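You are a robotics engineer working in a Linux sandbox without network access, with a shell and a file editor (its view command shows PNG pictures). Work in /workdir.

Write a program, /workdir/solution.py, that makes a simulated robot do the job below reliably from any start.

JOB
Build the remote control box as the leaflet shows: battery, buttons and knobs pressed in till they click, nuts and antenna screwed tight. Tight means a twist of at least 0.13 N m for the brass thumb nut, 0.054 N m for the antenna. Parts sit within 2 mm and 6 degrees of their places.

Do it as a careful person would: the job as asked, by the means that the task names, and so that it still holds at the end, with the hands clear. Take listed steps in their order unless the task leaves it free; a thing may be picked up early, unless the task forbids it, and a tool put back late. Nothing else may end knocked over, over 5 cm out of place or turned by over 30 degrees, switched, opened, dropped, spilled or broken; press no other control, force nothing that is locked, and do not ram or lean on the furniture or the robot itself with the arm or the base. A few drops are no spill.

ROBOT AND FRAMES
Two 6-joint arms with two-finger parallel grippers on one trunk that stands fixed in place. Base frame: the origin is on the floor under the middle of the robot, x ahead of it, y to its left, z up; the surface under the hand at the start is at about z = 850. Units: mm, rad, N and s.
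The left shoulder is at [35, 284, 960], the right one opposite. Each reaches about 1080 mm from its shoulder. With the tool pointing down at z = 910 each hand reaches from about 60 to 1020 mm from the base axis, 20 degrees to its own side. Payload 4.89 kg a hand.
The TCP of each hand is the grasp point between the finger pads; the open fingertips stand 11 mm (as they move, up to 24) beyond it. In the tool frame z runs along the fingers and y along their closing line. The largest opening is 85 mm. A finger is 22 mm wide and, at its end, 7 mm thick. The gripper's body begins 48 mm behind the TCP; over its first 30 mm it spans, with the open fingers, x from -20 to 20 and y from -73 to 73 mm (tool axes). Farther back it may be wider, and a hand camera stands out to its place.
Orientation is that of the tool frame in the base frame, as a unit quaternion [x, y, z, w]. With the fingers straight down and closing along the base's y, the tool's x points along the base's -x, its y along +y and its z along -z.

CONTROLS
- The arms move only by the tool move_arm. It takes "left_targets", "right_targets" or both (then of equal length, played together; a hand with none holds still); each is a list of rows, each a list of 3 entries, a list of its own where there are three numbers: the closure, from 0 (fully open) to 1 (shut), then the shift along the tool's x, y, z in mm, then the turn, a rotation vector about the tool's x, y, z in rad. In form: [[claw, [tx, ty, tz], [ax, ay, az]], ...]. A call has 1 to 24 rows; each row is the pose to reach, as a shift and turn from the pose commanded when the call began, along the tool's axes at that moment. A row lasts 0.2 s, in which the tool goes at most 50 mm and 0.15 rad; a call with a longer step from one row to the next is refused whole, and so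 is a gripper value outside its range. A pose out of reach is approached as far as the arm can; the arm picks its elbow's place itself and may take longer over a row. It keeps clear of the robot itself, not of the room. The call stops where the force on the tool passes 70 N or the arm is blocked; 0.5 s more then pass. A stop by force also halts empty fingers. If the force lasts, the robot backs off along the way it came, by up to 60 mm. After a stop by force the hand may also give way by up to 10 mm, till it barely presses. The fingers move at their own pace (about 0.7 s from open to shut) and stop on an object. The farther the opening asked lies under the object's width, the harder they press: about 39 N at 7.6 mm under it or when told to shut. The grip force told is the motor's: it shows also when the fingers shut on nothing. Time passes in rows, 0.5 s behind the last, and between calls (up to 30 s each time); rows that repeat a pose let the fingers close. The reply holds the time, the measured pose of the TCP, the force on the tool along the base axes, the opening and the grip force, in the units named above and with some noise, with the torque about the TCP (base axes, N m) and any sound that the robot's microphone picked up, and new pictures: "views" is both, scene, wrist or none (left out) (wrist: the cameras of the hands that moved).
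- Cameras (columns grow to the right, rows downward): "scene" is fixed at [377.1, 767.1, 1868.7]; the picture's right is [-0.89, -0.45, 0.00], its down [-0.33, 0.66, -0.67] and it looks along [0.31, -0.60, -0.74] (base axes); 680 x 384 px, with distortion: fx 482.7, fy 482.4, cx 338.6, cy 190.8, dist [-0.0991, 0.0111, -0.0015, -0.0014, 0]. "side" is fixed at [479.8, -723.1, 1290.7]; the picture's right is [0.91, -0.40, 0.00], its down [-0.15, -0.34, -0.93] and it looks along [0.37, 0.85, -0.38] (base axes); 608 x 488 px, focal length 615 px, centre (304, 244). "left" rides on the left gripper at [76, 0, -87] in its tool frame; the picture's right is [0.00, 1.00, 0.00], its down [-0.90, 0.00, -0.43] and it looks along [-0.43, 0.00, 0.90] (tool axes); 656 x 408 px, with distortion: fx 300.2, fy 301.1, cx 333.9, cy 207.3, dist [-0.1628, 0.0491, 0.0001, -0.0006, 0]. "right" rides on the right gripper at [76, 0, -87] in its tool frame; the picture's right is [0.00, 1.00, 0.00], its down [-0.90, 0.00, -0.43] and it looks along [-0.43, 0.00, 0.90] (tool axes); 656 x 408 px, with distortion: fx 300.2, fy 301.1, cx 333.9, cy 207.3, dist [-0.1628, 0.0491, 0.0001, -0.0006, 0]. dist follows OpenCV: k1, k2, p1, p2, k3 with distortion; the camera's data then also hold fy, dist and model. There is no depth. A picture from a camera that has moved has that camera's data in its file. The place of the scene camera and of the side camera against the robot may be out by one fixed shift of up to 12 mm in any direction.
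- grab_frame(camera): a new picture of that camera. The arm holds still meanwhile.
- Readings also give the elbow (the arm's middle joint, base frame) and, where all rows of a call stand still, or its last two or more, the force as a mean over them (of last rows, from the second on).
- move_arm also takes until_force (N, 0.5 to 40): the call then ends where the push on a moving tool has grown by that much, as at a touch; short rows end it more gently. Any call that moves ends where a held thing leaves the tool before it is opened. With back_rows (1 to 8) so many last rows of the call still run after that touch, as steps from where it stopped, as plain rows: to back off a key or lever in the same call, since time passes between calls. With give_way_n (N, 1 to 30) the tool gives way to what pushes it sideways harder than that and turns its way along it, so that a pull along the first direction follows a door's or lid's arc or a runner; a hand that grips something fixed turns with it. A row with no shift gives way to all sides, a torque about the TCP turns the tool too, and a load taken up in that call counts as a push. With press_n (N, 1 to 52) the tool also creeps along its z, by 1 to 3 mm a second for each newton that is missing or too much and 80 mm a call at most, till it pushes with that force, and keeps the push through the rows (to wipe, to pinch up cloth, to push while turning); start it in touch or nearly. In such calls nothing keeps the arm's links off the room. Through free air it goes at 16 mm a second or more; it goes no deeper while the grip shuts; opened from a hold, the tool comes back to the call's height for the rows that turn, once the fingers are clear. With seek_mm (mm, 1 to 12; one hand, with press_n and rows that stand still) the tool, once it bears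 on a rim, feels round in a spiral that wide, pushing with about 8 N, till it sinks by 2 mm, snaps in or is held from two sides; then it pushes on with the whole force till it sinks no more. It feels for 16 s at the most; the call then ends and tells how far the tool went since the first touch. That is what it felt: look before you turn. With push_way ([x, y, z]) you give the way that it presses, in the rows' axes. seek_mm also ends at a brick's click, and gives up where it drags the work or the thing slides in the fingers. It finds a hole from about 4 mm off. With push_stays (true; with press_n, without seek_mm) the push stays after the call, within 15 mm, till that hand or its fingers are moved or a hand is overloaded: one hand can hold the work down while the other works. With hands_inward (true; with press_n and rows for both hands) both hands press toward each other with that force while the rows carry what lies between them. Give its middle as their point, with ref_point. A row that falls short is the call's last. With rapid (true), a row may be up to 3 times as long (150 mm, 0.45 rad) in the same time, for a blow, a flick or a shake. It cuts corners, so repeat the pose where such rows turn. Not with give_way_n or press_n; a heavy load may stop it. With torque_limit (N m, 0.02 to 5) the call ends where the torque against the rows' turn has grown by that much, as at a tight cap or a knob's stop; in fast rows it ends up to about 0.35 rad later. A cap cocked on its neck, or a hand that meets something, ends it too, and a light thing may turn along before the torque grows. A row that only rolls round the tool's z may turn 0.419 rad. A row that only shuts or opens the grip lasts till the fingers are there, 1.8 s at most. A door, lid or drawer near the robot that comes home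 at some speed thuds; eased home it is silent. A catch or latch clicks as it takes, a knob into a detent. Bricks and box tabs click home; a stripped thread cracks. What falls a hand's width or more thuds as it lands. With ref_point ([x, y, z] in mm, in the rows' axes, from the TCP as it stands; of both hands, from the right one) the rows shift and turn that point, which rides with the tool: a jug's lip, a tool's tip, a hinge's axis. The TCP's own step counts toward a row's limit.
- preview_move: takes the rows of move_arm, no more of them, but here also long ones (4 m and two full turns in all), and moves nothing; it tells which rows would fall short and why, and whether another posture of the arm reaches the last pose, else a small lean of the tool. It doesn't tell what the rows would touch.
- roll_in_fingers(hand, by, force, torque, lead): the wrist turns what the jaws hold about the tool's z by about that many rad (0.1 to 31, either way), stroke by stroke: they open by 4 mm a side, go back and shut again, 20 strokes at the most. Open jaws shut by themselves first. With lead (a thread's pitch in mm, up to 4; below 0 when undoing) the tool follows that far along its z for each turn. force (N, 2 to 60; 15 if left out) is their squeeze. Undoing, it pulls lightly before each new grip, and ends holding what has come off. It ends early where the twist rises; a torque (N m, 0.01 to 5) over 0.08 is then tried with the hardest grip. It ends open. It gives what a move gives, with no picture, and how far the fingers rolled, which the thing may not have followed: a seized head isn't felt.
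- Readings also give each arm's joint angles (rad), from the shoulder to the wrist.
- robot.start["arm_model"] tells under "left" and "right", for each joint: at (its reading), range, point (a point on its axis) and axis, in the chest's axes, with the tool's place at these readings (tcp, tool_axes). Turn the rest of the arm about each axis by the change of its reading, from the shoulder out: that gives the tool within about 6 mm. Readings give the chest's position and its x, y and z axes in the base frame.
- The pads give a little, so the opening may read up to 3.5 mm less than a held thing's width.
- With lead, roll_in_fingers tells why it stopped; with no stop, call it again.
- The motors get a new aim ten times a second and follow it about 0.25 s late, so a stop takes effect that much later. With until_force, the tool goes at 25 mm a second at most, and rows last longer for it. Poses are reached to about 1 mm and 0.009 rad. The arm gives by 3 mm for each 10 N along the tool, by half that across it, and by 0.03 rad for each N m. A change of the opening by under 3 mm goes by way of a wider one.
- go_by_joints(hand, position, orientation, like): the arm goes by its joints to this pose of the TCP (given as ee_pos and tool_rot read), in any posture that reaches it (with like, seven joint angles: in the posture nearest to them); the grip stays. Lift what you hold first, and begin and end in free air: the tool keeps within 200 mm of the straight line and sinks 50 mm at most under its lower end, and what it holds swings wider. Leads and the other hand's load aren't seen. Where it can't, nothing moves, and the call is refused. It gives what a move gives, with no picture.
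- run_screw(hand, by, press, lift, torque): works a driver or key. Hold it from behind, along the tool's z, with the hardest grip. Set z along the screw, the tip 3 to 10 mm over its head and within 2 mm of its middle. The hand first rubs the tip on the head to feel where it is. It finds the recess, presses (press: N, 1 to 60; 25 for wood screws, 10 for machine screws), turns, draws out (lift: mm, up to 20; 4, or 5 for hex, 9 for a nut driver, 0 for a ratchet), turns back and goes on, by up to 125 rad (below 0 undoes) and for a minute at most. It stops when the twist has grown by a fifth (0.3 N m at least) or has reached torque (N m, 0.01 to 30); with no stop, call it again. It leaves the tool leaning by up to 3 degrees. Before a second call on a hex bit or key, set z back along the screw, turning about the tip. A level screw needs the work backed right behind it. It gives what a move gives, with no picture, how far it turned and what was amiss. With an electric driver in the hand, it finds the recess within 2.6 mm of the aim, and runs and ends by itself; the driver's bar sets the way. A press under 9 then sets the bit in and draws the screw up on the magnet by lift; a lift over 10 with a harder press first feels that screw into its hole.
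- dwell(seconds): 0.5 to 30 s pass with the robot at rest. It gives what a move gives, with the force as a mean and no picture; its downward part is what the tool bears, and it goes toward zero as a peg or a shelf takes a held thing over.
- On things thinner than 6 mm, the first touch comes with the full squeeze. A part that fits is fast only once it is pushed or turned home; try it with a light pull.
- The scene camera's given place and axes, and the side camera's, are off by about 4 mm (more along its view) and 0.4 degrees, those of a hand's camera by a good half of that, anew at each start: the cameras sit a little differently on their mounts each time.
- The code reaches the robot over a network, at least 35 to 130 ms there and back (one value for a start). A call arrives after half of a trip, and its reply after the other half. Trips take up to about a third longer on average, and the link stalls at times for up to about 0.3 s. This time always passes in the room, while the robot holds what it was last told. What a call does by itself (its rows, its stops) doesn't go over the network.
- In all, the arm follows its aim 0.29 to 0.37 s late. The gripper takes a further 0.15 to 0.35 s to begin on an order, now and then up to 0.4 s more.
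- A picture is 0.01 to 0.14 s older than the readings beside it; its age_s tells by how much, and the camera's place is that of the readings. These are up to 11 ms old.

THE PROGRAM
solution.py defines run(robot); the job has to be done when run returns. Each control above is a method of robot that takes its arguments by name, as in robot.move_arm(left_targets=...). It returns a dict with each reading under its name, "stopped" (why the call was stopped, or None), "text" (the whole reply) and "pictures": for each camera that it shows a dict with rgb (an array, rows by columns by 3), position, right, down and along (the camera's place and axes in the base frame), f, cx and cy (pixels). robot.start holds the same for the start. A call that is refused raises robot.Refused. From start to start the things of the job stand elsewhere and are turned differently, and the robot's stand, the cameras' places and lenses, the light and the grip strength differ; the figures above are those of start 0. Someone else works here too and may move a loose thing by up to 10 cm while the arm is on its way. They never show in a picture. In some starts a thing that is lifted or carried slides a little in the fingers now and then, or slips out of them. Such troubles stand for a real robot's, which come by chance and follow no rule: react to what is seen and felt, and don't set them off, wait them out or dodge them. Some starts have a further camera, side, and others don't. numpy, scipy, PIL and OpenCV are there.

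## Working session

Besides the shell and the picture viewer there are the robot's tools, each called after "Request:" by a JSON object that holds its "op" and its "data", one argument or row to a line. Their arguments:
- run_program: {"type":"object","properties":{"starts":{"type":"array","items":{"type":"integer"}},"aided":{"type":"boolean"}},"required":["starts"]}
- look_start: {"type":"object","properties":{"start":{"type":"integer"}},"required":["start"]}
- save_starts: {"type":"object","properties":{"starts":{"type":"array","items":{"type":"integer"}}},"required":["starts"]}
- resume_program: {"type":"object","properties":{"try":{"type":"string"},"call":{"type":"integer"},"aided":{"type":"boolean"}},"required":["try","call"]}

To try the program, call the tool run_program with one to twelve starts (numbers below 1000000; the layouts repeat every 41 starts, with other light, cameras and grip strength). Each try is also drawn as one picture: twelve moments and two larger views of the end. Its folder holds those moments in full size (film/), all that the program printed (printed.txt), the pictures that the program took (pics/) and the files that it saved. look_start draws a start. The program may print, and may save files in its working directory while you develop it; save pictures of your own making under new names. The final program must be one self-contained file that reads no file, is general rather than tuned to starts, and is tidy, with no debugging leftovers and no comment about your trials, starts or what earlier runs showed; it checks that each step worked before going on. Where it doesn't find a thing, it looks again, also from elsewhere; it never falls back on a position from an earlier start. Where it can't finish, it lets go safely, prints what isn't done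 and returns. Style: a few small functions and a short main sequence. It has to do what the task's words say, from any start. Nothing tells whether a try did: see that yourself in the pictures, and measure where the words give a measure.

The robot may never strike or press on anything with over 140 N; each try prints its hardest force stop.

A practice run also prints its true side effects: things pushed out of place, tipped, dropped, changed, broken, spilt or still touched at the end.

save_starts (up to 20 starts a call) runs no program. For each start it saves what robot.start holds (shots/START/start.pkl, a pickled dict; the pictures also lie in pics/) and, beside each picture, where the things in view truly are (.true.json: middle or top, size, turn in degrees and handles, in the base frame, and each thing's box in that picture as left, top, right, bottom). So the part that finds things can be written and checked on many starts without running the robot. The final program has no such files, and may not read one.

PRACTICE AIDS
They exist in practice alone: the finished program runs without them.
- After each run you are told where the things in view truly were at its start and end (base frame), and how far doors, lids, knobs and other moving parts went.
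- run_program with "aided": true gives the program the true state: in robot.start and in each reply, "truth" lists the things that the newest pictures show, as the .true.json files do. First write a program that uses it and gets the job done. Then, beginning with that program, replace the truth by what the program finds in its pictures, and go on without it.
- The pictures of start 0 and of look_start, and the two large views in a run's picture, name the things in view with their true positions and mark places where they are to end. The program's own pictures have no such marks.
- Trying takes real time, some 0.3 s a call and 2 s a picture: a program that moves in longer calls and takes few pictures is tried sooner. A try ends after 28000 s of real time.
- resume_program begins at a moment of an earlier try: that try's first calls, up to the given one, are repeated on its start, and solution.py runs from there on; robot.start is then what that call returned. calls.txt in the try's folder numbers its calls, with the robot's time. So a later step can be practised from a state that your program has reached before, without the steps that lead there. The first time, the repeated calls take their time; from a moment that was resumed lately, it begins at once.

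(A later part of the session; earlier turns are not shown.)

```bash
cd /workdir; cat src/a_*.py src/b_*.py
```

```text
"""Build the remote control box: battery, panel, thumb nuts, buttons, knobs and antenna.

Lengths are in mm and angles in degrees. A pose is a 4 x 4 matrix in the robot's base frame.
Things are modelled as convex pieces; the same models serve to find them in the pictures and to
keep the hands clear of them.
"""
import copy
import itertools
import re
from collections import namedtuple

import cv2
import numpy as np
from scipy import ndimage
from scipy.linalg import block_diag
from scipy.spatial import ConvexHull
from scipy.spatial.transform import Rotation

TABLE = 850.0
UP = np.array([0.0, 0.0, 1.0])


class Trouble(Exception):
    """A step did not work."""


# ---------------------------------------------------------------- geometry

def shift(x=0.0, y=0.0, z=0.0):
    pose = np.eye(4)
    pose[:3, 3] = x, y, z
    return pose


def turn(vector):
    """Pose (or poses) turned by a rotation vector (or vectors)."""
    vector = np.asarray(vector, float)
    pose = np.tile(np.eye(4), vector.shape[:-1] + (1, 1))
    pose[..., :3, :3] = Rotation.from_rotvec(vector, degrees=True).as_matrix()
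    return pose


def nudge(change):
    """Pose (or poses) from a shift followed by a rotation vector."""
    pose = turn(np.asarray(change)[..., 3:6])
    pose[..., :3, 3] = np.asarray(change)[..., :3]
    return pose


def spin(angle):
    return turn(np.multiply.outer(angle, UP))


def pitch(angle):
    return turn(np.multiply.outer(angle, [0, 1, 0]))


def tip(angle):
    return turn(np.multiply.outer(angle, [1, 0, 0]))


def apply(pose, points):
    return np.asarray(points, float) @ np.swapaxes(pose[..., :3, :3], -1, -2) + pose[..., None, :3, 3]


def place_of(pose):
    return pose[..., :3, 3]


def tilt_of(pose):
    """How far the z axis leans from the vertical, up or down."""
    return np.degrees(np.arccos(np.clip(np.abs(pose[..., 2, 2]), 0, 1)))


def rotation_of(pose):
    return Rotation.from_matrix(pose[..., :3, :3]).as_rotvec(degrees=True)


def raised(pose, height):
    return shift(z=height) @ pose


def unit(vector):
    return vector / np.linalg.norm(vector, axis=-1, keepdims=True)


def distance(a, b):
    return np.linalg.norm(np.subtract(a, b), axis=-1)


def grid(*ranges):
    return np.array(list(itertools.product(*ranges)), float)


def lathe(*profile, at=(0, 0)):
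    """Corners of a round piece; the profile is a list of (radius, height)."""
    angles = np.linspace(0, 2 * np.pi, 24, endpoint=False)
    return np.array([(at[0] + r * np.cos(a), at[1] + r * np.sin(a), z) for r, z in profile for a in angles])


def disc(radius):
    return cv2.getStructuringElement(cv2.MORPH_ELLIPSE, (2 * radius + 1,) * 2)


DOWN = pitch(180)


# ---------------------------------------------------------------- shapes

class Piece:
    """A convex piece of a thing, with the colour that sets it off (None: no outline to look for).
    A piece without thickness is a mark on a face."""

    def __init__(self, colour, corners):
        self.colour, self.corners = colour, corners
        self.solid = np.ptp(corners[:, 2]) > 0
        self.planes = np.unique(ConvexHull(corners).equations.round(5), axis=0) if self.solid else None

    def crossing(self, origin, ways):
        """Where lines enter and leave the piece; they miss it where the first is not the smaller."""
        rate = ways @ self.planes[:, :3].T + 1e-9
        at = -(origin @ self.planes[:, :3].T + self.planes[:, 3]) / rate
        return np.where(rate < 0, at, -np.inf).max(-1), np.where(rate > 0, at, np.inf).min(-1)


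RINGS = {'yellow': (-26, 6), 'blue': (-26, -32), 'green': (-62, 6), 'red': (-62, -32)}
SHAFTS = [(51, 6), (30, -32), (72, -32)]
STUDS = [(-82, 43), (82, 43)]
POST = (36, 43)
BOARD_TOP, CASE_FLOOR, PANEL_FACE = 9, 12, 58
LEAFLET = shift(0, 101, 0) @ turn([58, 0, 0])

# A shape's origin is the middle of its foot. The panel's is the middle of its face, the leaflet's is the
# middle of its face's lower edge, and those of the case, the board and the furniture lie on the table.
SHAPES = {kind: [Piece(*piece) for piece in pieces] for kind, pieces in {
    **{colour + ' button': [(colour, lathe((10.1, 0), (11.6, 1.5), (12, 20))), (colour, lathe((13.3, 20), (13.9, 21.2), (12.8, 23))),
                            (colour, lathe((10.4, 23), (10.4, 26), (7, 27.5)))] for colour in RINGS},
    'nut': [('yellow', lathe((9, 0), (9.7, 1), (9.8, 11), (9.4, 11.6))), ('any', lathe((9.6, 11.7))), ('dark', lathe((2.5, 11.7)))],
    'knob': [('dark', lathe((9.9, 0), (9.9, 14), (9.2, 15.7))), ('light', lathe((7.8, 15.8)))],
    'antenna': [('yellow', lathe((6.6, 0), (7.3, 1), (7.3, 15.6))), ('black', lathe((6.7, 15.6), (5.2, 17.5))),
                ('black', lathe((5.2, 17.5), (3.8, 62), (2, 65)))],
    'battery': [('red', grid([-21, -9], [-13, 13], [0, 17.1])), ('red', grid([-21, -9], [-13, 13], [17.2])),
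                ('any', grid([-9, 24.2], [-13, 13], [0, 17.1]))],
    'panel': [('navy', grid([-95, 95], [-58, 58], [-3, 0])),
              *[(colour, lathe((16.5, 0.1), at=at)) for colour, at in RINGS.items()],
              *[('not ' + colour, lathe((14.3, 0.1), at=at)) for colour, at in RINGS.items()],
              ('light', grid([-65, -7], [38.8, 45.2], [0.1])), ('light', grid([40.3, 61.7], [-13.2, -8.8], [0.1])),
              ('light', grid([20.4, 39.6], [-52.2, -47.2], [0.1])), ('light', grid([61.3, 82.7], [-52, -47], [0.1])),
              *[('dark', lathe((2.8, 0.1), at=at)) for at in STUDS],
              (None, grid([-1, 5], [-39, 27], [0, 27])), (None, lathe((6, 0), (3, 8), at=POST)),
              *[(None, lathe((6, 0), (3, 14.5), at=at)) for at in SHAFTS], (None, grid([20, 82], [-42, 16], [-12, -3]))],
    'case': [('green', grid([-80, -14.3], [-44, 26], [13, 14.5])), ('red', grid([7.7, 13.8], [-21.4, 4.8], [12, 27.3])),
             ('dark', grid([13.1, 66.6], [-23.6, 8.3], [11.5, 19])),
             *[piece for x, y in (([-95, 95], [-58, -55]), ([-95, 95], [55, 58]), ([-95, -92], [-58, 58]), ([92, 95], [-58, 58]))
               for piece in ((None, grid(x, y, [9, 53.9])), ('light', grid(x, y, [54])))],
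             *[(None, grid([x - 10, x + 10], [y - 10, y + 12], [12, 54])) for x, y in STUDS],
             *[(None, lathe((2.5, 54), (2.5, 63), at=at)) for at in STUDS],
             (None, grid([-92, 92], [-55, 55], [9, 12]))],
    'closed case': [(None, grid([-93, 93], [-56, 56], [9, 54])), *[(None, lathe((2.5, 54), (2.5, 63), at=at)) for at in STUDS]],
    'board': [('greenish', grid([-312, 312], [-92, 92], [0, BOARD_TOP])),
              *[(None, grid([x - 7, x + 7], [-56, 56], [BOARD_TOP, 22.5])) for x in (-300, -210, -120)]],
    'leaflet': [('dark', grid([78.5, 190], [16, 83], [0.1])),
                (None, np.vstack([grid([-211, 211], [0, 313], [0]), grid([-211, 211], [105], [-168])]))],
    'furniture': [(None, grid([-265, 265], [320, 500], [0, 355])), (None, grid([-900, 900], [465, 600], [0, 900])),
                  (None, grid([-500, -355], [-70, 50], [0, 65]))],
}.items()}


class Thing:
    """A shape at a pose."""

    def __init__(self, kind, pose, pieces=None):
        self.kind, self.pose, self.pieces = kind, pose, pieces or SHAPES[kind]

    def at(self, pose):
        return Thing(self.kind, pose, self.pieces)

    def joined(self, kind, seat):
        """This thing with a part in its seat."""
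        return Thing(self.kind, self.pose, self.pieces + [Piece(piece.colour, piece.corners + seat) for piece in SHAPES[kind]])

    def point(self, x=0, y=0, z=0):
        return place_of(self.pose @ shift(x, y, z))

    @property
    def corners(self):
        return apply(self.pose, np.vstack([piece.corners for piece in self.pieces]))

    @property
    def middle(self):
        """The middle of the pieces in the thing's main colour."""
        return self.point(*np.vstack([piece.corners for piece in self.pieces if piece.colour == self.pieces[0].colour]).mean(0))

    def hides(self, points, eye):
        back = np.linalg.inv(self.pose)
        eye, points = apply(back, [eye]), apply(back, points)
        spans = [piece.crossing(eye, points - eye) for piece in self.pieces if piece.solid]
        return np.any([(enter < leave) & (enter < 1) & (leave > 0) for enter, leave in spans], axis=0)
```

```bash
cd /workdir; cat src/c_*.py src/d_*.py
```

```text
# ---------------------------------------------------------------- seeing

def strength(colour, rgb):
    """How strongly each pixel shows a colour: hues run from 0 to 1, shades are logarithms."""
    if colour.startswith('not '):
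        return -strength(colour[4:], rgb)
    r, g, b = np.moveaxis(np.log(rgb + 3), -1, 0)
    light = np.log(rgb.sum(-1) + 9)
    if colour in ('light', 'dark', 'black', 'any'):
        return {'light': light, 'dark': -light, 'black': 3 * (r - g) - light, 'any': 0 * light}[colour]
    terms = {'red': [1.5 * (r - g - 0.5)], 'green': [2 * (g - r - 0.35), 2 * (g - b - 0.35)], 'blue': [2 * (b - g - 0.35)],
             'yellow': [1.5 * (g - b - 0.4), 4 * (0.65 - r + g), 4 * (r - g + 0.15)],
             'navy': [2 * (b - r)], 'greenish': [6 * (g - r), 6 * (g - b)]}[colour]
    return np.clip(np.min(terms, axis=0), 0, 1)


class Camera:
    """What is known of how a camera sits off its given place: a shift and a turn, and their information matrix."""

    def __init__(self):
        self.offset = np.zeros(6)
        self.information = np.diag(1 / np.repeat([2.0, 0.2], 3) ** 2)


class View:
    """A picture with its camera."""

    def __init__(self, picture, arm=None):
        self.camera = arm.camera if arm else Camera()
        self.given = shift(*picture['position'])
        self.given[:3, :3] = Rotation.from_matrix(np.column_stack([picture[k] for k in ('right', 'down', 'along')])).as_matrix()
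        self.focal = np.array([picture['f'], picture.get('fy', picture['f'])])
        self.middle = np.array([picture['cx'], picture['cy']])
        self.distortion = picture.get('dist', np.zeros(5))
        rgb = cv2.GaussianBlur(picture['rgb'].astype(np.float32), (0, 0), 0.7)
        pixels = rgb[::4, ::4].reshape(-1, 3) + 1
        grey = pixels[(np.ptp(pixels, axis=1) < 0.3 * pixels.max(1)) & (pixels.max(1) < 245) & (pixels.sum(1) > np.median(pixels.sum(1)))]
        white = np.median(grey / grey.mean(1, keepdims=True), axis=0) if len(grey) else np.ones(3)
        self.rgb = (rgb / white).astype(np.float32)
        self.free = np.zeros(rgb.shape[:2], np.uint8)
        self.free[3:-3, 3:-3] = 1
        if arm:
            self.hide_hand(arm.pose, arm.gap)

    def hide_hand(self, tool, gap):
        tip, half = tip_length(gap) + 1.5, gap / 2
        for side in ([1, 1, 1], [1, -1, 1]):
            finger = np.vstack([grid([-12, 12], [half - 1, half + 10], [tip]), grid([-12, 12], [half - 1, half + 16], [tip - 40])])
            link = np.vstack([grid([-15, 15], [half - 1, half + 33], [tip - 36]), grid([-21, 21], [0, 75], [-50])])
            for piece in (finger, link):
                self.hide(apply(tool, piece * side))

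    def hide(self, corners, margin=1):
        outline = cv2.convexHull(np.rint(self.project(corners)).astype(np.int32))
        cv2.polylines(cv2.fillConvexPoly(self.free, outline, 0), [outline], True, 0, margin)

    @property
    def pose(self):
        return self.given @ nudge(self.camera.offset)

    def project(self, points, pose=None):
        local = apply(np.linalg.inv(self.pose if pose is None else pose), points)
        x, y = np.moveaxis(local[..., :2] / np.maximum(local[..., 2:], 1), -1, 0)
        k1, k2, p1, p2, k3 = self.distortion
        r = np.minimum(x * x + y * y, 3)
        bulge = 1 + r * (k1 + r * (k2 + r * k3))
        bent = np.stack([x * bulge + 2 * p1 * x * y + p2 * (r + 2 * x * x), y * bulge + p1 * (r + 2 * y * y) + 2 * p2 * x * y], -1)
        return bent * self.focal + self.middle

    def sees(self, pixels):
        return ndimage.map_coordinates(self.free, [pixels[..., 1], pixels[..., 0]], order=0) > 0

    def sample(self, pixels):
        if not pixels.size:
            return np.zeros((*pixels.shape[:2], 3))
        return cv2.remap(self.rgb, pixels.astype(np.float32), None, cv2.INTER_LINEAR, borderMode=cv2.BORDER_REPLICATE)


def outline(thing, view):
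    """Yield for each coloured piece the points of its visible outline, and points just outside these."""
    eye = place_of(np.linalg.inv(thing.pose) @ view.pose)
    for piece in thing.pieces:
        if piece.colour is None or not (piece.solid or unit(eye - piece.corners[0])[2] > 0.2):
            continue
        local = apply(np.linalg.inv(view.pose) @ thing.pose, piece.corners)
        order = cv2.convexHull((local[:, :2] / local[:, 2:]).astype(np.float32), returnPoints=False).ravel()
        loop = piece.corners[np.append(order, order[0])]
        run = np.append(0, np.cumsum(distance(loop[1:], loop[:-1])))
        count = int(np.clip(run[-1] / 2.5, 12, 90))
        at = (np.arange(count) + 0.5) * run[-1] / count
        edge = np.searchsorted(run, at) - 1
        tangents = unit(loop[edge + 1] - loop[edge])
        points = loop[edge] + tangents * (at - run[edge])[:, None]
        outside = points + 0.6 * unit(np.cross(tangents, points - eye))
        shown = np.ones(count, bool)
        for other in thing.pieces:
            if other.solid and other is not piece:
                enter, leave = other.crossing(eye, outside - eye)
                shown &= (enter >= leave) | ((enter > 0.992) & (other.colour != piece.colour))
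        yield piece.colour, points[shown], outside[shown]


def find_edges(thing, view, reach):
    """Look for the thing's outline within so many pixels: a sharp change with the right colour on the inside.
    Returns its points, their normals in the picture, the pixels where it was found, how clear and how far off."""
    found = [np.zeros((0, 9))]
    offsets = np.arange(-reach - 2, reach + 2.1, 0.5)
    for colour, points, outside in outline(thing, view):
        pixels, beyond = view.project(apply(thing.pose, np.stack([points, outside])))
        normals = unit(beyond - pixels)
        rgb = view.sample(pixels[:, None] + normals[:, None] * offsets[:, None])
        shade = strength(colour, rgb)
        gate = np.clip(3 * (shade[:, :-8] - shade[:, 8:]), 0, 1) if colour != 'any' else 0.8
        sharp = distance(np.log(rgb[:, 2:-6] + 4), np.log(rgb[:, 6:-2] + 4))
        steps, slopes = gate * np.tanh(2.5 * sharp), distance(rgb[:, 3:-5], rgb[:, 5:-3])
        rows, best = np.arange(len(steps)), (steps * np.exp(-(offsets[4:-4] / reach) ** 2 / 4)).argmax(1)
        slopes *= np.abs(np.arange(steps.shape[1]) - best[:, None]) < 5
        near = np.maximum(slopes - 0.7 * slopes.max(1, keepdims=True), 0)
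        miss = (near * offsets[4:-4]).sum(1) / (near.sum(1) + 1e-9)
        rows = np.column_stack([points, normals, pixels + normals * miss[:, None], steps[rows, best], miss])
        found.append(rows[view.sees(pixels)])
    found = np.vstack(found)
    return found[:, :3], found[:, 3:5], found[:, 5:7], found[:, 7], found[:, 8]


def fit(thing, views, freedom, reaches=(8, 5, 3, 2, 2), calibrate=False, frame=None):
    """Move a thing until its outline lies on the edges in the views. `freedom` says how far its pose may be off
    along and about the axes of the frame (its own if none is given). With `calibrate` the camera is refined too."""
    frame = thing.pose if frame is None else frame
    camera, change, inner = views[0].camera, np.zeros(12), np.linalg.inv(frame) @ thing.pose
    prior = block_diag(np.diag(1 / np.maximum(freedom, 1e-3) ** 2), camera.information)
    size, offset = 12 if calibrate else 6, camera.offset.copy()
    for reach in reaches:
        information, pull = prior[:size, :size].copy(), -(prior @ change)[:size]
        trials = change + np.vstack([np.zeros(12), 0.01 * np.eye(12)[:size]])
        poses = frame @ nudge(trials) @ inner
        for view in views:
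            points, normals, pixels, clear, miss = find_edges(thing.at(poses[0]), view, reach)
            cameras = view.given @ nudge(offset + trials[:, 6:]) if calibrate else view.pose
            errors = ((view.project(apply(poses, points), cameras) - pixels) * normals).sum(-1)
            slopes = (errors[1:] - errors[0]) / 0.01
            weights = clear ** 2 / (1 + (3 * miss / reach) ** 2)
            information += slopes * weights @ slopes.T
            pull -= slopes * weights @ errors[0]
        change[:size] += np.linalg.solve(information, pull)
        if calibrate:
            camera.offset = offset + change[6:]
    if calibrate:
        camera.information = np.linalg.inv(np.linalg.inv(information)[6:, 6:])
    return thing.at(frame @ nudge(change) @ inner)


def support(thing, views):
    """The share of the thing's outline that the views bear out; a short outline counts for less."""
    clear, miss = np.hstack([find_edges(thing, view, 3)[3:] for view in views])
    return float((clear * np.exp(-(miss / 1.5) ** 2)).sum() / (len(clear) + 12))


class Mosaic:
    """Views redrawn as seen from above. The area is given by a pose and half its sides. `floor` lifts its
    points to the surface of interest; what lies behind the `hidden` things is left out."""

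    def __init__(self, views, centre, sides, cell, floor=None, hidden=()):
        self.centre, self.cell = centre, cell
        self.x, self.y = np.meshgrid(*[np.arange(-side, side, cell) for side in sides])
        points = apply(centre, np.stack([self.x, self.y, 0 * self.x], -1))
        if floor:
            points[..., 2] = floor(points)
        self.layers = []
        for view in views:
            pixels = view.project(points)
            shown = np.ones(points[::4, ::4].shape[:2], np.uint8)
            for thing in hidden:
                shown[thing.hides(points[::4, ::4], place_of(view.pose))] = 0
            shown = cv2.resize(cv2.erode(shown, None), self.x.shape[::-1], interpolation=cv2.INTER_NEAREST)
            self.layers.append((view.sample(pixels), view.sees(pixels) * shown.astype(np.float32)))

    def search(self, kind, colour, yaws=(0,), rim=6, least=0.15):
        """Poses where the shape's pieces of this colour stand out against a rim around them, the best first."""
        corners = np.vstack([piece.corners for piece in SHAPES[kind] if piece.colour == colour])
        count = sum(seen for _, seen in self.layers)
        image = sum(strength(colour, rgb) * seen for rgb, seen in self.layers) / np.maximum(count, 1)
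        half, scores = int((distance(corners[:, :2], 0).max() + rim) / self.cell) + 1, []
        for yaw in yaws:
            inside = np.zeros((2 * half + 1,) * 2, np.float32)
            cv2.fillConvexPoly(inside, cv2.convexHull(np.rint(apply(spin(yaw), corners)[:, :2] / self.cell + half).astype(np.int32)), 1)
            around = cv2.dilate(inside, disc(round(rim / self.cell))) - inside
            sums, seen = [np.array([cv2.filter2D(layer, -1, mask / mask.sum(), borderType=cv2.BORDER_CONSTANT) for mask in (inside, around)])
                          for layer in (image, np.minimum(count, 1))]
            scores.append(np.subtract(*(sums / (seen + 1e-3))) * np.clip(2 * seen.min(0) - 0.5, 0, 1))
        score, which = np.max(scores, 0), np.argmax(scores, 0)
        peaks = zip(*np.nonzero((score == ndimage.maximum_filter(score, int(16 / self.cell))) & (score > least)))
        return [self.centre @ shift(self.x[p], self.y[p]) @ spin(yaws[which[p]]) for p in sorted(peaks, key=lambda p: -score[p])]


# ---------------------------------------------------------------- keeping clear

def tip_length(opening):
    """How far the fingertips stand beyond the TCP."""
    return np.sqrt(57 ** 2 - (opening / 2 - 5) ** 2) - 32


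def finger_points(opening):
    """Points on the outside of both fingers, in the tool frame."""
    points = []
    for back in np.arange(0, 49, 4):
        thickness = np.interp(back, [0, 5, 48], [7, 12.5, 30.5])
        outline = [(x, 1) for x in np.linspace(-11, 11, 7)] + list(grid([-11, 11], [0, 0.35, 0.7]))
        points += [(x, side * (opening / 2 + share * thickness), tip_length(opening) - back)
                   for x, share in outline for side in (-1, 1)]
    return np.array(points)


def body_points(opening):
    """Points on the gripper's body, its camera and the flange, in the tool frame."""
    half = max(63, opening / 2 + 31)
    return np.vstack([grid(np.linspace(-20, 20, 4), np.linspace(-half, half, 11), [-28 - opening / 6]),
                      grid([-20, 20], np.linspace(-half, half, 9), [-55, -78]),
                      grid(np.linspace(35, 102, 6), np.linspace(-25, 25, 4), [-72, -98, -125]),
                      lathe((42, -85), (42, -115), (55, -145), (55, -190))])


class Room:
    """A height map of all that the hands must not touch."""
    CORNER = np.array([100, -900])
    MARGINS = [(1, 7), (3, 11), (8, 20)]

    def __init__(self):
        self.front = np.array([-1.0, 0, 0])
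        self.furnish([])
        self.update([])

    def raise_to(self, heights, things):
        for thing, piece in [(thing, piece) for thing in things for piece in thing.pieces if piece.solid]:
            corners = apply(thing.pose, piece.corners) - [*self.CORNER, 0]
            low, high = np.clip([corners.min(0)[:2], corners.max(0)[:2] + 2], 0, heights.shape).astype(int)
            x, y = np.ogrid[low[0]:high[0], low[1]:high[1]]
            top, bottom = np.inf, -np.inf
            for a, b, c, d in np.unique(ConvexHull(corners).equations.round(5), axis=0):
                level = -(a * x + b * y + d) / (c or 1e-6)
                top, bottom = (np.minimum(top, level), bottom) if c >= 0 else (top, np.maximum(bottom, level))
            heights[x, y] = np.maximum(heights[x, y], np.where(top >= bottom, top, 0))
        return heights

    def furnish(self, things):
        self.fixed = self.raise_to(np.full((1400, 1800), TABLE, np.float32), things)

    def update(self, things):
        heights, self.maps, grown = self.raise_to(self.fixed.copy(), things), {}, 0
        for margin in sorted(np.ravel(self.MARGINS)):
            heights = cv2.dilate(heights, disc(margin - grown))
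            self.maps[margin], grown = heights, margin

    def above(self, points, margin):
        """Height of the points over all that stands within the margin."""
        cells = np.clip(np.rint(points[..., :2]).astype(int) - self.CORNER, 0, np.subtract(self.fixed.shape, 1))
        return points[..., 2] - self.maps[margin][cells[..., 0], cells[..., 1]]

    def headroom(self, arm, poses, opening):
        """For each pair of margins and each tool pose, how far the hand could sink before it came too near to something."""
        fingers = apply(poses, finger_points(opening))
        body = np.concatenate([apply(poses, body_points(opening)), arm.wrist_points(poses)], axis=-2)
        return np.array([np.minimum(self.above(fingers, near).min(-1) - 0.7, self.above(body, far).min(-1) - far)
                         for near, far in self.MARGINS])


# ---------------------------------------------------------------- the arms

CARRYING_HEIGHT = 43


class Arm:
    """One arm with its gripper and camera. It keeps track of the commanded pose, called the aim, and of the part
    that it holds: its pose in the tool frame, its width between the fingers and where the tool took it."""

    def __init__(self, robot, name, room):
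        self.robot, self.name, self.room = robot, name, room
        self.side = 1 if name == 'left' else -1
        self.base = np.add(robot.start['chest position'], robot.start['arm_model'][name]['point'][0])
        self.camera, self.clicked, self.parking = Camera(), False, shift(320, 600 * self.side, 1120) @ DOWN
        self.read(robot.start)
        self.aim, self.opening = self.pose, 85.0
        self.held = self.width = self.source = None

    def read(self, reply):
        self.pose = shift(*reply[self.name + '_ee_pos'])
        self.pose[:3, :3] = Rotation.from_quat(reply[self.name + '_tool_rot']).as_matrix()
        self.force = np.array(reply[self.name + '_contact_force'])
        self.torque = np.array(reply[self.name + '_ft_torque'])
        self.gap, self.text, self.stopped = reply[self.name + '_finger_gap'], reply['text'], reply['stopped']
        self.clicked |= bool(re.search('heard.*(snap|click)', self.text))

    def wrist(self, place, along):
        """The wrist's centre, the axis of its middle joint and the normal of the arm's plane."""
        centre = place - 242 * along
        out = (centre - self.base)[..., :2]
        swing = np.arctan2(out[..., 1], out[..., 0]) + self.side * np.arcsin(134 / np.maximum(distance(out, 0), 134))
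        normal = np.stack([-np.sin(swing), np.cos(swing), 0 * swing], -1)
        return centre, unit(np.cross(along, normal)), normal

    def wrist_points(self, poses):
        centre, axis, normal = self.wrist(place_of(poses), poses[..., :3, 2])
        joints = np.stack([centre, centre - 100 * axis, centre - 100 * axis + 134 * self.side * normal], -2)
        ball = lathe((30, -55), (65, -20))[::2]
        return (joints[..., None, :] + ball).reshape(*joints.shape[:-2], -1, 3)

    def stretch(self, place, along):
        """Distance from the shoulder to the forearm's end."""
        centre, axis, normal = self.wrist(place, along)
        return distance(centre - 100 * axis + 134 * self.side * normal, self.base)

    def roll(self, poses):
        """Angle of the last joint."""
        _, axis, _ = self.wrist(place_of(poses), poses[..., :3, 2])
        return np.degrees(np.arctan2((axis * poses[..., :3, 1]).sum(-1), -(axis * poses[..., :3, 0]).sum(-1)))

    def reaches(self, poses):
        stretch = self.stretch(place_of(poses), poses[..., :3, 2])
        return (stretch < 803) & (stretch > 280) & (np.abs(self.roll(poses)) < 163)

    def posed(self, place, along, roll):
        """The tool pose with this direction and roll, drawn toward the shoulder until it is in reach."""
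        while self.stretch(place, along) > 805:
            place = place - 2 * unit((place - self.base) * [1, 1, 0])
        _, axis, _ = self.wrist(place, along)
        x = -(turn(roll * along)[:3, :3] @ axis)
        pose = shift(*place)
        pose[:3, :3] = np.column_stack([x, np.cross(along, x), along])
        return pose

    def line(self, start, goal, step=42):
        """Poses along a straight line, with the last joint kept away from its stops."""
        ends = np.array([[*place_of(p), *p[:3, 2], self.roll(p)] for p in (start, goal)])
        count = max(1, int(np.ceil(distance(*ends[:, :3]) / step)))
        while True:
            path = [self.posed(v[:3], unit(v[3:6]), v[6]) for v in np.linspace(*ends, count + 1)[1:-1]] + [goal]
            steps = np.linalg.inv([start] + path[:-1]) @ path
            if distance(rotation_of(steps), 0).max() < 8.3 and distance(place_of(steps), 0).max() < 48:
                return path
            count += 1

    def play(self, poses, **options):
        """Run through the poses, one a row. Returns whether the last was reached."""
        for first in range(0, len(poses), 24):
            chunk = np.array(poses[first:first + 24])
            steps = np.linalg.inv(self.aim) @ chunk
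            rows, last = [], np.zeros(3)
            for move, angles in zip(place_of(steps), np.radians(rotation_of(steps))):
                last = angles - 2 * np.pi * unit(angles) if distance(angles, last) > np.pi else angles
                rows.append([1 - self.opening / 85, move.tolist(), last.tolist()])
            self.read(self.robot.move_arm(**{self.name + '_targets': rows}, **options))
            way, self.aim = place_of(chunk[-1]) - place_of(self.aim), chunk[-1]
            if 'left the tool' in self.text:
                self.aim, self.held = self.pose, None
                raise Trouble(f'a part slipped out of the {self.name} hand')
            if 'press_n' in options or re.search('measured one|out of reach', self.text):
                self.aim = self.pose
                return False
            if self.stopped:
                self.aim = shift(*way * ((place_of(self.pose) - place_of(self.aim)) @ way) / (way @ way + 1e-9)) @ self.aim
                return False
        return True

    def move(self, *poses):
        """Move through free air along straight lines. The arm scatters about its aim, so a small miss counts for little."""
        path = [p for start, goal in zip([self.aim, *poses], poses) for p in self.line(start, goal)]
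        if not self.play(path):
            raise Trouble(f'the {self.name} arm was stopped: {self.stopped or "out of reach"}')
        error = np.linalg.inv(self.aim) @ self.pose
        error = np.append(place_of(error), rotation_of(error))
        self.aim = self.aim @ nudge(error if np.abs(error / [4, 4, 4, 1, 1, 1]).max() > 1 else 0.12 * error)

    def feel(self, goal, force, step=1.5):
        """Move in short rows until the goal or a touch of this force. Returns whether the goal was reached."""
        return self.play(self.line(self.aim, goal, step), until_force=force)

    def grip(self, opening):
        self.opening = float(np.clip(opening, 0, 85))
        self.play([self.aim])

    def lifted(self, pose, height):
        place = place_of(pose) + UP * max(0, height - pose[2, 3])
        return self.posed(place, pose[:3, 2], self.roll(pose))

    def backed(self, pose, rise):
        """The pose drawn upward without moving along the closing line."""
        way = UP - pose[:3, 1] * pose[2, 1]
        return self.lifted(shift(*way * rise / way[2]) @ pose, 0)

    def headroom(self, path):
        """For each pose how far the hand could sink and still be well clear, with what it holds."""
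        path, opening = np.array(path), max(self.opening, self.gap)
        points, level = finger_points(opening)[:26], TABLE
        if self.held:
            corners = self.held.at(np.eye(4)).corners
            box = grid(*[np.linspace(low, high, 2 + int((high - low) / 15)) for low, high in zip(corners.min(0), corners.max(0))])
            points, level = np.vstack([points, apply(self.held.pose, box)]), TABLE + CARRYING_HEIGHT
        points = apply(path, points)
        return np.min([self.room.above(points, 11).min(-1) - 10, points[..., 2].min(-1) - level,
                       self.room.headroom(self, path, opening)[-1]], axis=0)

    def way(self, corners):
        """A path by these corners that rises over what is in the way, and how far it rises at each pose."""
        path = [corners[0]] + [p for a, b in zip(corners, corners[1:]) for p in self.line(a, b, 20)]
        needed, rows = ndimage.maximum_filter1d(np.maximum(-self.headroom(path), 0), 3), np.arange(len(path))
        rises = (needed - 15 * np.abs(rows[:, None] - rows)).max(1)
        return [self.lifted(pose, pose[2, 3] + rise) if rise else pose for pose, rise in zip(path, rises)], rises

    def travel(self, goal):
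        """Go to the goal on a short and low way that is well clear of everything, slowly if a part is held."""
        best, least, climbing = None, np.inf, np.inf
        for detours in sorted(grid(*[range(0, 211, 70)] * 2).tolist(), key=sum):
            if sum(detours) > 10 * climbing:
                break
            corners = [self.lifted(shift(*detour * self.room.front) @ pose, 0) for detour, pose in zip(detours, (self.aim, goal)) if detour]
            path, rises = self.way([self.aim, *corners, goal])
            if len(path) + rises.sum() / 30 < least and rises.max() < 250 and self.headroom(path).min() > -3:
                best, least, climbing = path, len(path) + rises.sum() / 30, rises.sum() / 30
        if best is None:
            raise Trouble('no clear way')
        stops = [self.aim, *best[:-1:1 if self.held else 2], best[-1], goal]
        self.move(*[pose for before, pose in zip(stops, stops[1:]) if np.abs(pose - before).max() > 0.01 or pose is goal])

    def heading(self, point):
        return np.degrees(np.arctan2(*(point - self.base)[1::-1]))

    def viewpoint(self, point, standoff, roll):
        """A pose that points the tool at the point, as steeply as the arm can."""
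        for lean, aside, more in sorted(grid(range(0, 61, 5), [0, -40, 40], range(0, 200, 25)).tolist(),
                                        key=lambda way: way[0] + abs(way[1]) / 4 + way[2] / 2):
            facing = spin(self.heading(point) + aside) @ pitch(-lean) @ spin(roll - aside) @ DOWN
            pose = shift(*point) @ facing @ shift(z=-standoff - more)
            if self.reaches(pose) and self.headroom([pose])[0] > 0:
                return pose
        raise Trouble('no place to look from')

    def look(self):
        return View(self.robot.grab_frame(camera=self.name)['pictures'][self.name], self)

    def look_at(self, point, standoff, rolls):
        views = []
        for roll in sorted(rolls, key=lambda roll: abs(roll + self.roll(self.aim))):
            self.travel(self.viewpoint(point, standoff, roll))
            views.append(self.look())
        return views

    def is_parked(self):
        return distance(place_of(self.pose), place_of(self.parking)) < 20

    def park(self):
        if not self.is_parked():
            self.travel(self.parking)
```

```bash
cd /workdir; cat src/e_*.py src/f_*.py
```

```text
# ---------------------------------------------------------------- finding the things

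# How a part may lie: how it is tipped, how far its pose may then be off along and about the room's axes,
# and how much better than a standing part it has to explain the pictures.
LEVEL, PERCHED, LYING, LEANING = [6, 6, 0, 0, 0, 20], [6, 6, 8, 0, 0, 20], [6, 6, 0.5, 2, 2, 20], [6, 6, 6, 20, 20, 20]
ROUND_POSTURES = [[(tip(0), LEVEL, 0), (tip(180), LEVEL, 0.03)], [(tip(0), PERCHED, 0.08)], [(tip(87), LYING, 0.04)],
                  [(tip(35), LEANING, 0.15)]]
BATTERY_POSTURES = [[(tip(0), LEVEL, 0)], [(tip(0), PERCHED, 0.08)], [(tip(90), LYING, 0.04), (pitch(90), LYING, 0.04)],
                    [(tip(angle), LEANING, 0.15) for angle in (25, -25, 90)]]
# What gives a part away from above: a shape, its colour, the width of the rim around it and the least contrast.
SIGNS = [('red button', 'red', 6, 0.12), ('green button', 'green', 6, 0.2), ('blue button', 'blue', 6, 0.2),
         ('yellow button', 'yellow', 6, 0.3), ('nut', 'yellow', 6, 0.08), ('knob', 'light', 2, 0.25), ('knob', 'dark', 6, 0.7)]
SMALL_PARTS = ['battery', 'nut', 'antenna', 'knob', *[colour + ' button' for colour in RINGS]]
BELIEVABLE = 0.33
# Spots to look at, in the box's axes: where the parts are laid out, and all around.
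PARTS_SIDE = [(200, -30), (380, -30), (350, 160)]
ALL_AROUND = [[(0, 20), *PARTS_SIDE], [(300, -220), (100, -200)], [(-100, -200), (-200, -10)]]


class Bench:
    """The arms, and what is known of the things before them. The box is the case with the parts it has got."""

    def __init__(self, robot):
        self.robot, self.room = robot, Room()
        self.left, self.right = Arm(robot, 'left', self.room), Arm(robot, 'right', self.room)
        self.box, self.fixtures, self.loose, self.seats, self.disturbed = None, [], [], [], False

    def furnish(self, pose, leaflets):
        self.box, self.room.front = Thing('case', pose), -pose[:3, 1]
        self.fixtures = [Thing('board', pose), Thing('furniture', pose), *[Thing('leaflet', leaflet) for leaflet in leaflets]]
        self.room.furnish(self.fixtures)
        self.refresh()

    def refresh(self, without=None):
        self.room.update([self.box, *[thing for thing in self.loose if thing is not without]])

    def use(self, arm):
        """Have the other arm out of the way."""
        (self.right if arm is self.left else self.left).park()
        return arm

    def local(self, points):
        return (points - self.box.point()) @ self.box.pose[:3, :3]

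    def nearer_arm(self, point):
        return self.use(self.left if self.local(point)[0] < -100 else self.right)

    def is_at_box(self, point):
        return (np.abs(self.local(point)[:2]) < (100, 63)).all()

    def floor(self, points):
        """The height of what a part would rest on."""
        x, y, _ = np.moveaxis(np.abs(self.local(points)), -1, 0)
        in_box = CASE_FLOOR if self.box.kind == 'case' else PANEL_FACE
        return TABLE + np.select([(x < 95) & (y < 58), (x < 312) & (y < 92)], [in_box, BOARD_TOP], 0)

    def rested(self, kind, turned, place):
        """A part turned this way and resting at this place."""
        part = Thing(kind, shift(*place - Thing(kind, turned).middle) @ turned)
        return part.at(raised(part.pose, self.floor(place) - part.corners[:, 2].min()))


def is_round(kind):
    return kind not in ('battery', 'panel')


def is_standing(part):
    return part.pose[2, 2] > 0.9999


def colour_of(kind):
    return SHAPES[kind][0].colour


def best_of(things, views):
    return max(things, key=lambda thing: support(thing, views))


def find_board(bench):
    """Find the board roughly, in the first pictures or else in new ones with the hands turned."""
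    pictures = list(bench.robot.start['pictures'].values())
    for roll in (60, -120, 0):
        mosaic = Mosaic([View(picture) for picture in pictures], shift(720, 0, TABLE + BOARD_TOP), (700, 700), 6)
        boards = mosaic.search('board', 'greenish', range(-177, 0, 3), rim=18)
        if boards:
            return raised(boards[0], -BOARD_TOP)
        for arm in (bench.left, bench.right):
            arm.move(arm.aim @ spin(roll))
        pictures += [bench.robot.grab_frame(camera=name)['pictures'][name] for name in ('scene', 'left', 'right')]
    raise Trouble('the board is not to be seen')


def spot_box(bench, views):
    """The box where the views show it: by the circuit board in the open case, later by the panel."""
    kind, colour, height = ('case', 'green', 14) if bench.box.kind == 'case' else ('panel', 'navy', PANEL_FACE)
    guesses = Mosaic(views, raised(bench.box.pose, height), (260, 130), 2).search(kind, colour)
    poses = [bench.box.pose] + [raised(pose, -height) for pose in guesses[:3]]
    return best_of([fit(bench.box.at(pose), views, [8, 8, 0, 0, 0, 4], (16, 12, 8, 5, 3)) for pose in poses], views)


def measure_box(bench, arm, rolls):
    """Measure the box and tune the hand's camera on it. Returns whether it looks as it should."""
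    views, camera = bench.use(arm).look_at(bench.box.point(0, 0, 30), 130, rolls), copy.copy(arm.camera)
    box = fit(spot_box(bench, views), views, [3, 3, 0, 0, 0, 1.5], (12, 8, 5, 3, 2, 2), calibrate=True)
    if support(box, views) < BELIEVABLE:
        arm.camera = camera
        return False
    bench.box = box
    bench.refresh()
    return True


def find_things(bench):
    """Find the case, the panel, the leaflet and the small parts."""
    board = find_board(bench)
    bench.furnish(board, [board @ shift(x) @ LEAFLET for x in (-120, 120)])
    for along in (0, -100, 100):
        views = bench.use(bench.left).look_at(bench.box.point(along, 0, 30), 200, [0])
        case = spot_box(bench, views)
        if support(case, views) > 0.25:
            break
    bench.furnish(case.pose, [case.pose @ shift(x) @ LEAFLET for x in (-50, 50)])
    for arm in (bench.left, bench.right):
        if not measure_box(bench, arm, (-80, 0, 80)):
            raise Trouble('the case is not to be seen')
        if arm is bench.left:
            find_panel(bench, [(-210, -20)])
    survey(bench, PARTS_SIDE, 0)


def find_leaflet(bench, views):
    """Narrow down where the leaflet stands by the dark picture on it."""
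    guesses = Mosaic(views, bench.box.pose @ LEAFLET @ shift(110, 40), (170, 80), 2).search('leaflet', 'dark')
    leaflets = [fit(Thing('leaflet', pose), views, [4, 4, 3, 1, 0, 0]) for pose in guesses[:1]]
    if leaflets and support(leaflets[0], views) > 0.5:
        bench.furnish(bench.box.pose, [leaflets[0].pose])


def find_panel(bench, spots):
    """Look for the loose panel at these spots of the bench, one after the other."""
    for spot in spots:
        point = bench.box.point(*spot, 26)
        views = bench.nearer_arm(point).look_at(point, 190, [0])
        for height in (26, PANEL_FACE):
            mosaic = Mosaic(views, bench.box.pose @ shift(*spot, height), (260, 240), 3, hidden=bench.fixtures)
            guesses = [pose @ spin(flip) for pose in mosaic.search('panel', 'navy', range(0, 180, 6), rim=9)[:2] for flip in (0, 180)]
            panels = [fit(Thing('panel', pose), views, [10, 10, 8, 10, 10, 8], (16, 16, 12, 12, 8, 8, 5, 3)) for pose in guesses]
            if panels and support(best_of(panels, views), views) > BELIEVABLE:
                bench.loose = [thing for thing in bench.loose if thing.kind != 'panel'] + [best_of(panels, views)]
                return bench.refresh()


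def print_on(battery, views):
    """How clearly the views show print on the battery's upper face; below zero where it is blank."""
    face, clearness = apply(battery.pose, grid(np.arange(-6, 21, 0.5), np.arange(-10, 10, 0.5), [17.2])), 0
    for view in views:
        facing, pixels = unit(place_of(view.pose) - battery.middle) @ battery.pose[:3, 2], view.project(face).reshape(54, 40, 2)
        if facing > 0.15 and view.sees(pixels).all():
            strokes = cv2.morphologyEx(strength('light', view.sample(pixels)), cv2.MORPH_BLACKHAT, disc(6))
            clearness += facing * (np.percentile(strokes, 95) - 0.13)
    return clearness


def recognise(bench, colour, place, views, enough):
    """The part of this colour, in the posture that explains the views best, with its score.
    Unlikely postures are tried only while no score is high enough."""
    uneven, found = bench.is_at_box(place) or np.ptp(bench.floor(place + lathe((18, 0)))) > 3, []

    def try_out(guess, freedom, handicap):
        part = fit(guess, views, freedom, frame=shift(*guess.middle))
        found.append((support(part, views) - (min(handicap, 0.05) if uneven else handicap), part))

    for stage in range(len(ROUND_POSTURES)):
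        for kind in [kind for kind in SMALL_PARTS if colour_of(kind) == colour]:
            for tipped, freedom, handicap in (ROUND_POSTURES if is_round(kind) else BATTERY_POSTURES)[stage]:
                for yaw in [0] if is_round(kind) and tilt_of(tipped) < 1 else range(0, 360, 30):
                    try_out(bench.rested(kind, spin(yaw) @ tipped, place), freedom, handicap)
        if max(score for score, _ in found) > enough:
            break
    else:
        for _, part in sorted(found, key=lambda pair: -pair[0])[:3]:
            try_out(part, LEANING, 0.15)
    score, part = max(found, key=lambda pair: pair[0])
    if part.kind == 'battery':
        part = max(part, part.at(part.pose @ shift(z=17.2) @ tip(180)), key=lambda battery: print_on(battery, views))
    return score, part


def scan(bench, views, centre, sides, wanted, only=False):
    """Bring the list of loose parts up to date in an area around the centre, for all colours or only for that of the
    wanted kind. On the box nothing but the wanted kind counts."""
    area = shift(*centre[:2], TABLE) @ shift(*-bench.box.point()) @ bench.box.pose
    hidden = [bench.box, *bench.fixtures, *[thing for thing in bench.loose if thing.kind == 'panel']]
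    mosaic = Mosaic(views, area, np.add(sides, 20), 1, lambda points: bench.floor(points) + 15, hidden)
    sought, found = wanted and colour_of(wanted), []

    def is_looked_over(colour, point):
        inside = (np.abs(bench.local(point) - bench.local(centre))[:2] < sides).all()
        return inside and (colour == sought or not (only or bench.is_at_box(point)))

    def is_open_ground(point):
        x, y, _ = bench.local(point)
        taken = [seat[:2] for seat in bench.seats[2:]] + [bench.local(part.middle)[:2] for part in found]
        return -330 < x < 486 and y > -335 and all(distance((x, y), spot) > 15 for spot in taken)

    for sign, shade, rim, least in SIGNS:
        colour = colour_of(sign)
        places = [place_of(pose) for pose in mosaic.search(sign, shade, rim=rim, least=least)]
        for place in [place for place in places if is_looked_over(colour, place)][:10]:
            if is_open_ground(place):
                score, part = recognise(bench, colour, place, views, 0.55 if colour == sought else 0.42)
                if bench.is_at_box(place):
                    found += [part] * bool(score > BELIEVABLE and part.kind == wanted)
                else:
                    found += [part] * bool(score > (0.2 if 'button' in part.kind else BELIEVABLE))

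    def is_kept(thing):
        seen = is_looked_over(colour_of(thing.kind), thing.middle) and any(view.sees(view.project([thing.middle]))[0] for view in views)
        return thing.kind == 'panel' or not (seen or any(distance(thing.middle, part.middle) < 15 for part in found))

    bench.loose = list(filter(is_kept, bench.loose)) + found
    bench.refresh()


def survey(bench, spots, roll, wanted=None):
    """Look over the bench from above these spots, for all small parts or for the wanted kind."""
    points = [bench.box.point(*spot, 10) for spot in spots]
    views = [view for point in points for view in bench.nearer_arm(point).look_at(point, 200, [roll])]
    if not wanted:
        find_leaflet(bench, views)
    low, high = np.min(spots, 0) - 135, np.max(spots, 0) + 135
    scan(bench, views, bench.box.point(*(low + high) / 2), (high - low) / 2, wanted, only=bool(wanted))


def look_closely(bench, guess):
    """Measure a part from near by. Returns it with the views, or None if it is not there."""
    arm = bench.nearer_arm(guess.middle)
    if guess.kind == 'panel':
        views = arm.look_at(guess.middle, 120, (-45, 45))
        panel = fit(guess, views, [5, 5, 5, 5, 5, 5], (12, 8, 5, 3, 2, 2))
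        bench.loose.remove(guess)
        bench.loose += [panel] * (support(panel, views) > BELIEVABLE)
    else:
        views = arm.look_at(guess.middle, 90, (-50, 50) if is_standing(guess) and not bench.disturbed else (-110, 0, 110))
        bench.loose.remove(guess)
        scan(bench, views, guess.middle, (70, 70), guess.kind)
    near = [thing for thing in bench.loose if thing.kind == guess.kind and distance(thing.middle, guess.middle) < 20]
    return near and (near[0], views)


def locate(bench, kind):
    """Find a loose part of this kind and look at it closely. Returns it with the views."""
    rounds = [(spots, roll) for roll in (0, 80, -80) for spots in ALL_AROUND]
    for _ in range(20):
        known = [thing for thing in bench.loose if thing.kind == kind]
        if known:
            seen = look_closely(bench, min(known, key=lambda thing: distance(thing.point(), bench.box.point()) + 500 * (not is_standing(thing))))
            if seen:
                return seen
        elif not rounds:
            break
        elif kind == 'panel':
            find_panel(bench, [(-120, -10), *rounds.pop(0)[0]])
        else:
            survey(bench, *rounds.pop(0), kind)
    raise Trouble(f'no {kind} is to be seen')


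# ---------------------------------------------------------------- choosing grasps

# A grip: a frame on the part whose y axis is the closing line, the part's width there, and how far the fingertips
# reach beyond the frame's origin.
Grip = namedtuple('Grip', 'frame width depth', defaults=[6])
# grips: the first is the one for the seat, the others serve to turn a part over; lands: how high over its seat a part
# meets it; freed: how high over its seat the hand lets go; twist: the torque that tells a tight thread; squeeze: the
# opening asked for while turning.
Spec = namedtuple('Spec', 'grips lands freed twist squeeze', defaults=[0, None, 0])
SPECS = {'battery': Spec([Grip(shift(2, 0, 16), 26), Grip(shift(z=8.6), 26, 2.5), Grip(shift(z=8.6) @ tip(90), 17, 2.5),
                          Grip(shift(z=8.6) @ spin(90), 48, 2.5)], lands=8),
         'panel': Spec([Grip(shift(2, -6, 24), 6, 8)], lands=8),
         'nut': Spec([Grip(shift(z=8.5), 20), Grip(shift(z=6) @ tip(90), 12, 4)], lands=4.5, twist=0.14),
         'knob': Spec([Grip(shift(z=11), 20), Grip(shift(z=5), 20), Grip(shift(z=8) @ tip(90), 16, 4)], lands=11.5),
         'antenna': Spec([Grip(shift(z=11), 15)], lands=6, twist=0.07, squeeze=9),
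         **{colour + ' button': Spec([Grip(shift(z=21.3), 28), Grip(shift(z=7), 24), Grip(shift(z=13.7) @ tip(90), 27.5, 4)],
                                     lands=20, freed=14) for colour in RINGS}}
SPIN_STEP = 5
SPINS = spin(-np.arange(0, 360, SPIN_STEP))
TIGHTNESS_COSTS = np.array([np.inf, 25, 6, 0])
DETOUR_COST = 45

# hold: the tool's pose on the part; pick and put: the tool's poses at both ends. Costs are roughly in seconds.
Plan = namedtuple('Plan', 'cost arm hold width pick opening put', defaults=[None] * 6)
NO_PLAN = Plan(np.inf)


def holds(kind, for_seat):
    """The ways to hold a part, as tool poses on it, with their widths and costs."""
    if kind == 'panel':
        ways = grid(range(-40, 41, 5), [90, 270], range(-40, 41, 5), [0], [0])
    else:
        ways = grid([0], [0] if is_round(kind) else [0, 180], range(-180, 180, 5 if for_seat else 10), [0, -6, 6], [0, 2.5])
    rock, side, lean, across, short = ways.T
    grips = SPECS[kind].grips[:1 if for_seat else None]
    poses = [grip.frame @ pitch(rock) @ spin(side) @ pitch(lean) @ DOWN @ shift(z=grip.depth - tip_length(grip.width))
             @ nudge(np.column_stack([-across, 0 * across, -short, np.zeros((len(ways), 3))])) for grip in grips]
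    return np.vstack(poses), np.repeat([grip.width for grip in grips], len(ways)), np.tile(np.abs(across) / 3 + 1.2 * short, len(grips))


def effort(arm, poses, rise=20):
    """The cost of tool poses as far as the arm's reach and posture go."""
    lean = np.degrees(np.arccos(np.clip(-poses[..., 2, 2], -1, 1)))
    costs, poses, lean, down = np.full(lean.shape, np.inf), poses[lean < 66], lean[lean < 66], lean < 66
    across = np.maximum(0, -arm.side * poses[:, 1, 3] - 50)
    costs[down] = np.where(arm.reaches(poses) & arm.reaches(raised(poses, rise)), 0.3 * lean + np.abs(arm.roll(poses)) / 80 + across / 20, np.inf)
    return costs


def with_clearance(arm, poses, costs, opening):
    """The costs, raised where the hand comes near to something."""
    costs, possible = costs.copy(), np.isfinite(costs)
    if possible.any():
        costs[possible] += TIGHTNESS_COSTS[(arm.room.headroom(arm, poses[possible], opening) > 0).sum(0)]
    return costs


def free_runs(possible):
    """For each spin, how many degrees it may go on clockwise and how many back."""
    return [SPIN_STEP * np.cumprod([np.roll(possible, -way * step) for step in range(1, len(possible))], axis=0).sum(0) for way in (1, -1)]


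def stroke_costs(costs, turns):
    """Add what the strokes cost when a thread is begun at each spin; they keep away from tight spots."""
    options = []
    for slack in (8, 30):
        possible = costs < costs.min() + slack
        ahead, behind = free_runs(possible)
        strokes = 360 * turns / np.maximum(ahead + behind, 1)
        options.append(np.where(possible & (ahead >= 40), costs + slack + 4 * strokes + 400 / np.maximum(ahead, 1), np.inf))
    return np.min(options, axis=0)


def best_plan(arm, part, goals, goal_costs=0, box=None):
    """The cheapest way for this arm to take the part to one of the goals, which are on the box if it is given."""
    spec, (ways, widths, costs) = SPECS[part.kind], holds(part.kind, bool(box))
    starts = part.pose @ SPINS if is_round(part.kind) else part.pose[None]
    picks, puts = starts @ ways[:, None], goals @ ways[:, None]
    pick_costs = effort(arm, picks) + 40 * np.abs(picks[..., 2, 1]) * is_round(part.kind)
    put_costs = effort(arm, puts, 10 + (spec.lands - spec.freed if box else 10)) + goal_costs
    if box:
        put_costs += distance(apply(puts, [[76, 0, -87]])[..., 0, :2], box.point()[:2]) / 30
    costs += 6 * arm.is_parked()
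    bounds, best = costs + pick_costs.min(1) + put_costs.min(1), NO_PLAN
    for k in np.argsort(bounds):
        if bounds[k] >= best.cost:
            break
        putting = with_clearance(arm, puts[k], put_costs[k], widths[k] + 6)
        if box and spec.twist and np.isfinite(putting.min()):
            putting = stroke_costs(putting, spec.lands)
        put = puts[k][putting.argmin()]
        for room, extra in ((14, 0), (7, 5), (4.5, 20)):
            if costs[k] + pick_costs[k].min() + putting.min() + extra < best.cost:
                picking = with_clearance(arm, picks[k], pick_costs[k], widths[k] + room)
                pick = picks[k][(picking + np.abs(arm.roll(picks[k]) - arm.roll(put)) / 50).argmin()]
                best = cheapest([best, Plan(costs[k] + picking.min() + putting.min() + extra, arm, ways[k], widths[k], pick, widths[k] + room, put)])
    return best


def cheapest(plans):
    return min(plans, key=lambda plan: plan.cost)


def free_spot(bench, kind):
    """A free place on the table that both arms reach."""
    reach = 100 if kind == 'panel' else 50
    spots = np.array([bench.box.point(x, y) for x, y in sorted(grid(range(-200, 301, 20), [-190, -220, -250]).tolist(),
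                                                                key=lambda spot: distance(spot, (80, -190)))])
    around = np.vstack([lathe((radius, 0)) for radius in np.linspace(0, reach, 5)])
    return spots[bench.room.above(spots[:, None] + around, 20).min(1).round().argmax()]


def table_plan(bench, arm, part):
    """Plan a move to a free spot: upright if that can be done, else on its side with its top toward the arm, else as it is."""
    spot, spins = free_spot(bench, part.kind), SPINS[::18] if is_round(part.kind) else SPINS[:1]
    upright = SPINS[::1 if is_round(part.kind) else 6]
    lying = [spin(arm.heading(spot) - 90 + aside) @ tip(87) @ turned for aside in (-20, 0, 20) for turned in spins]
    postures = [upright, lying, SPINS[::9] @ tip(180)][:1 if is_standing(part) or part.kind == 'panel' else 3]
    goals = np.array([bench.rested(part.kind, turned, spot).pose for turns in postures for turned in turns])
    return best_plan(arm, part, goals, np.concatenate([[100 * rank] * len(turns) for rank, turns in enumerate(postures)]))


def seat_plan(bench, part, seat):
    goal = bench.box.pose @ shift(*seat) @ shift(z=SPECS[part.kind].freed)
    goals = goal @ SPINS if is_round(part.kind) else goal[None]
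    return cheapest(best_plan(arm, part, goals, box=bench.box) for arm in (bench.right, bench.left))


def next_move(bench, part, seat):
    """Plan the part's next move. Returns the plan and whether it leads to the seat."""
    bench.refresh(without=part)
    direct = seat_plan(bench, part, seat) if is_standing(part) or part.kind == 'panel' else NO_PLAN
    if direct.cost < DETOUR_COST:
        return direct, True
    first = cheapest(table_plan(bench, arm, part) for arm in (bench.right, bench.left))
    if direct is NO_PLAN:
        return first, False
    if first.cost + DETOUR_COST < direct.cost:
        then = seat_plan(bench, part.at(first.put @ np.linalg.inv(first.hold)), seat)
        if first.cost + then.cost + DETOUR_COST < direct.cost:
            return first, False
    return direct, True


def pressing_plan(arm, point):
    """Plan to press on a point with the tips of the shut fingers."""
    ways = [pitch(lean) @ DOWN @ shift(10.5 * np.sign(lean), 0, -tip_length(0)) for lean in range(-45, 46, 5)]
    poses = (shift(*point) @ SPINS[:, None] @ ways).reshape(-1, 4, 4)
    costs = with_clearance(arm, poses, effort(arm, poses, 25) + distance(rotation_of(np.linalg.inv(arm.aim) @ poses), 0) / 10, 0)
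    return Plan(costs.min(), arm, put=poses[costs.argmin()])
```

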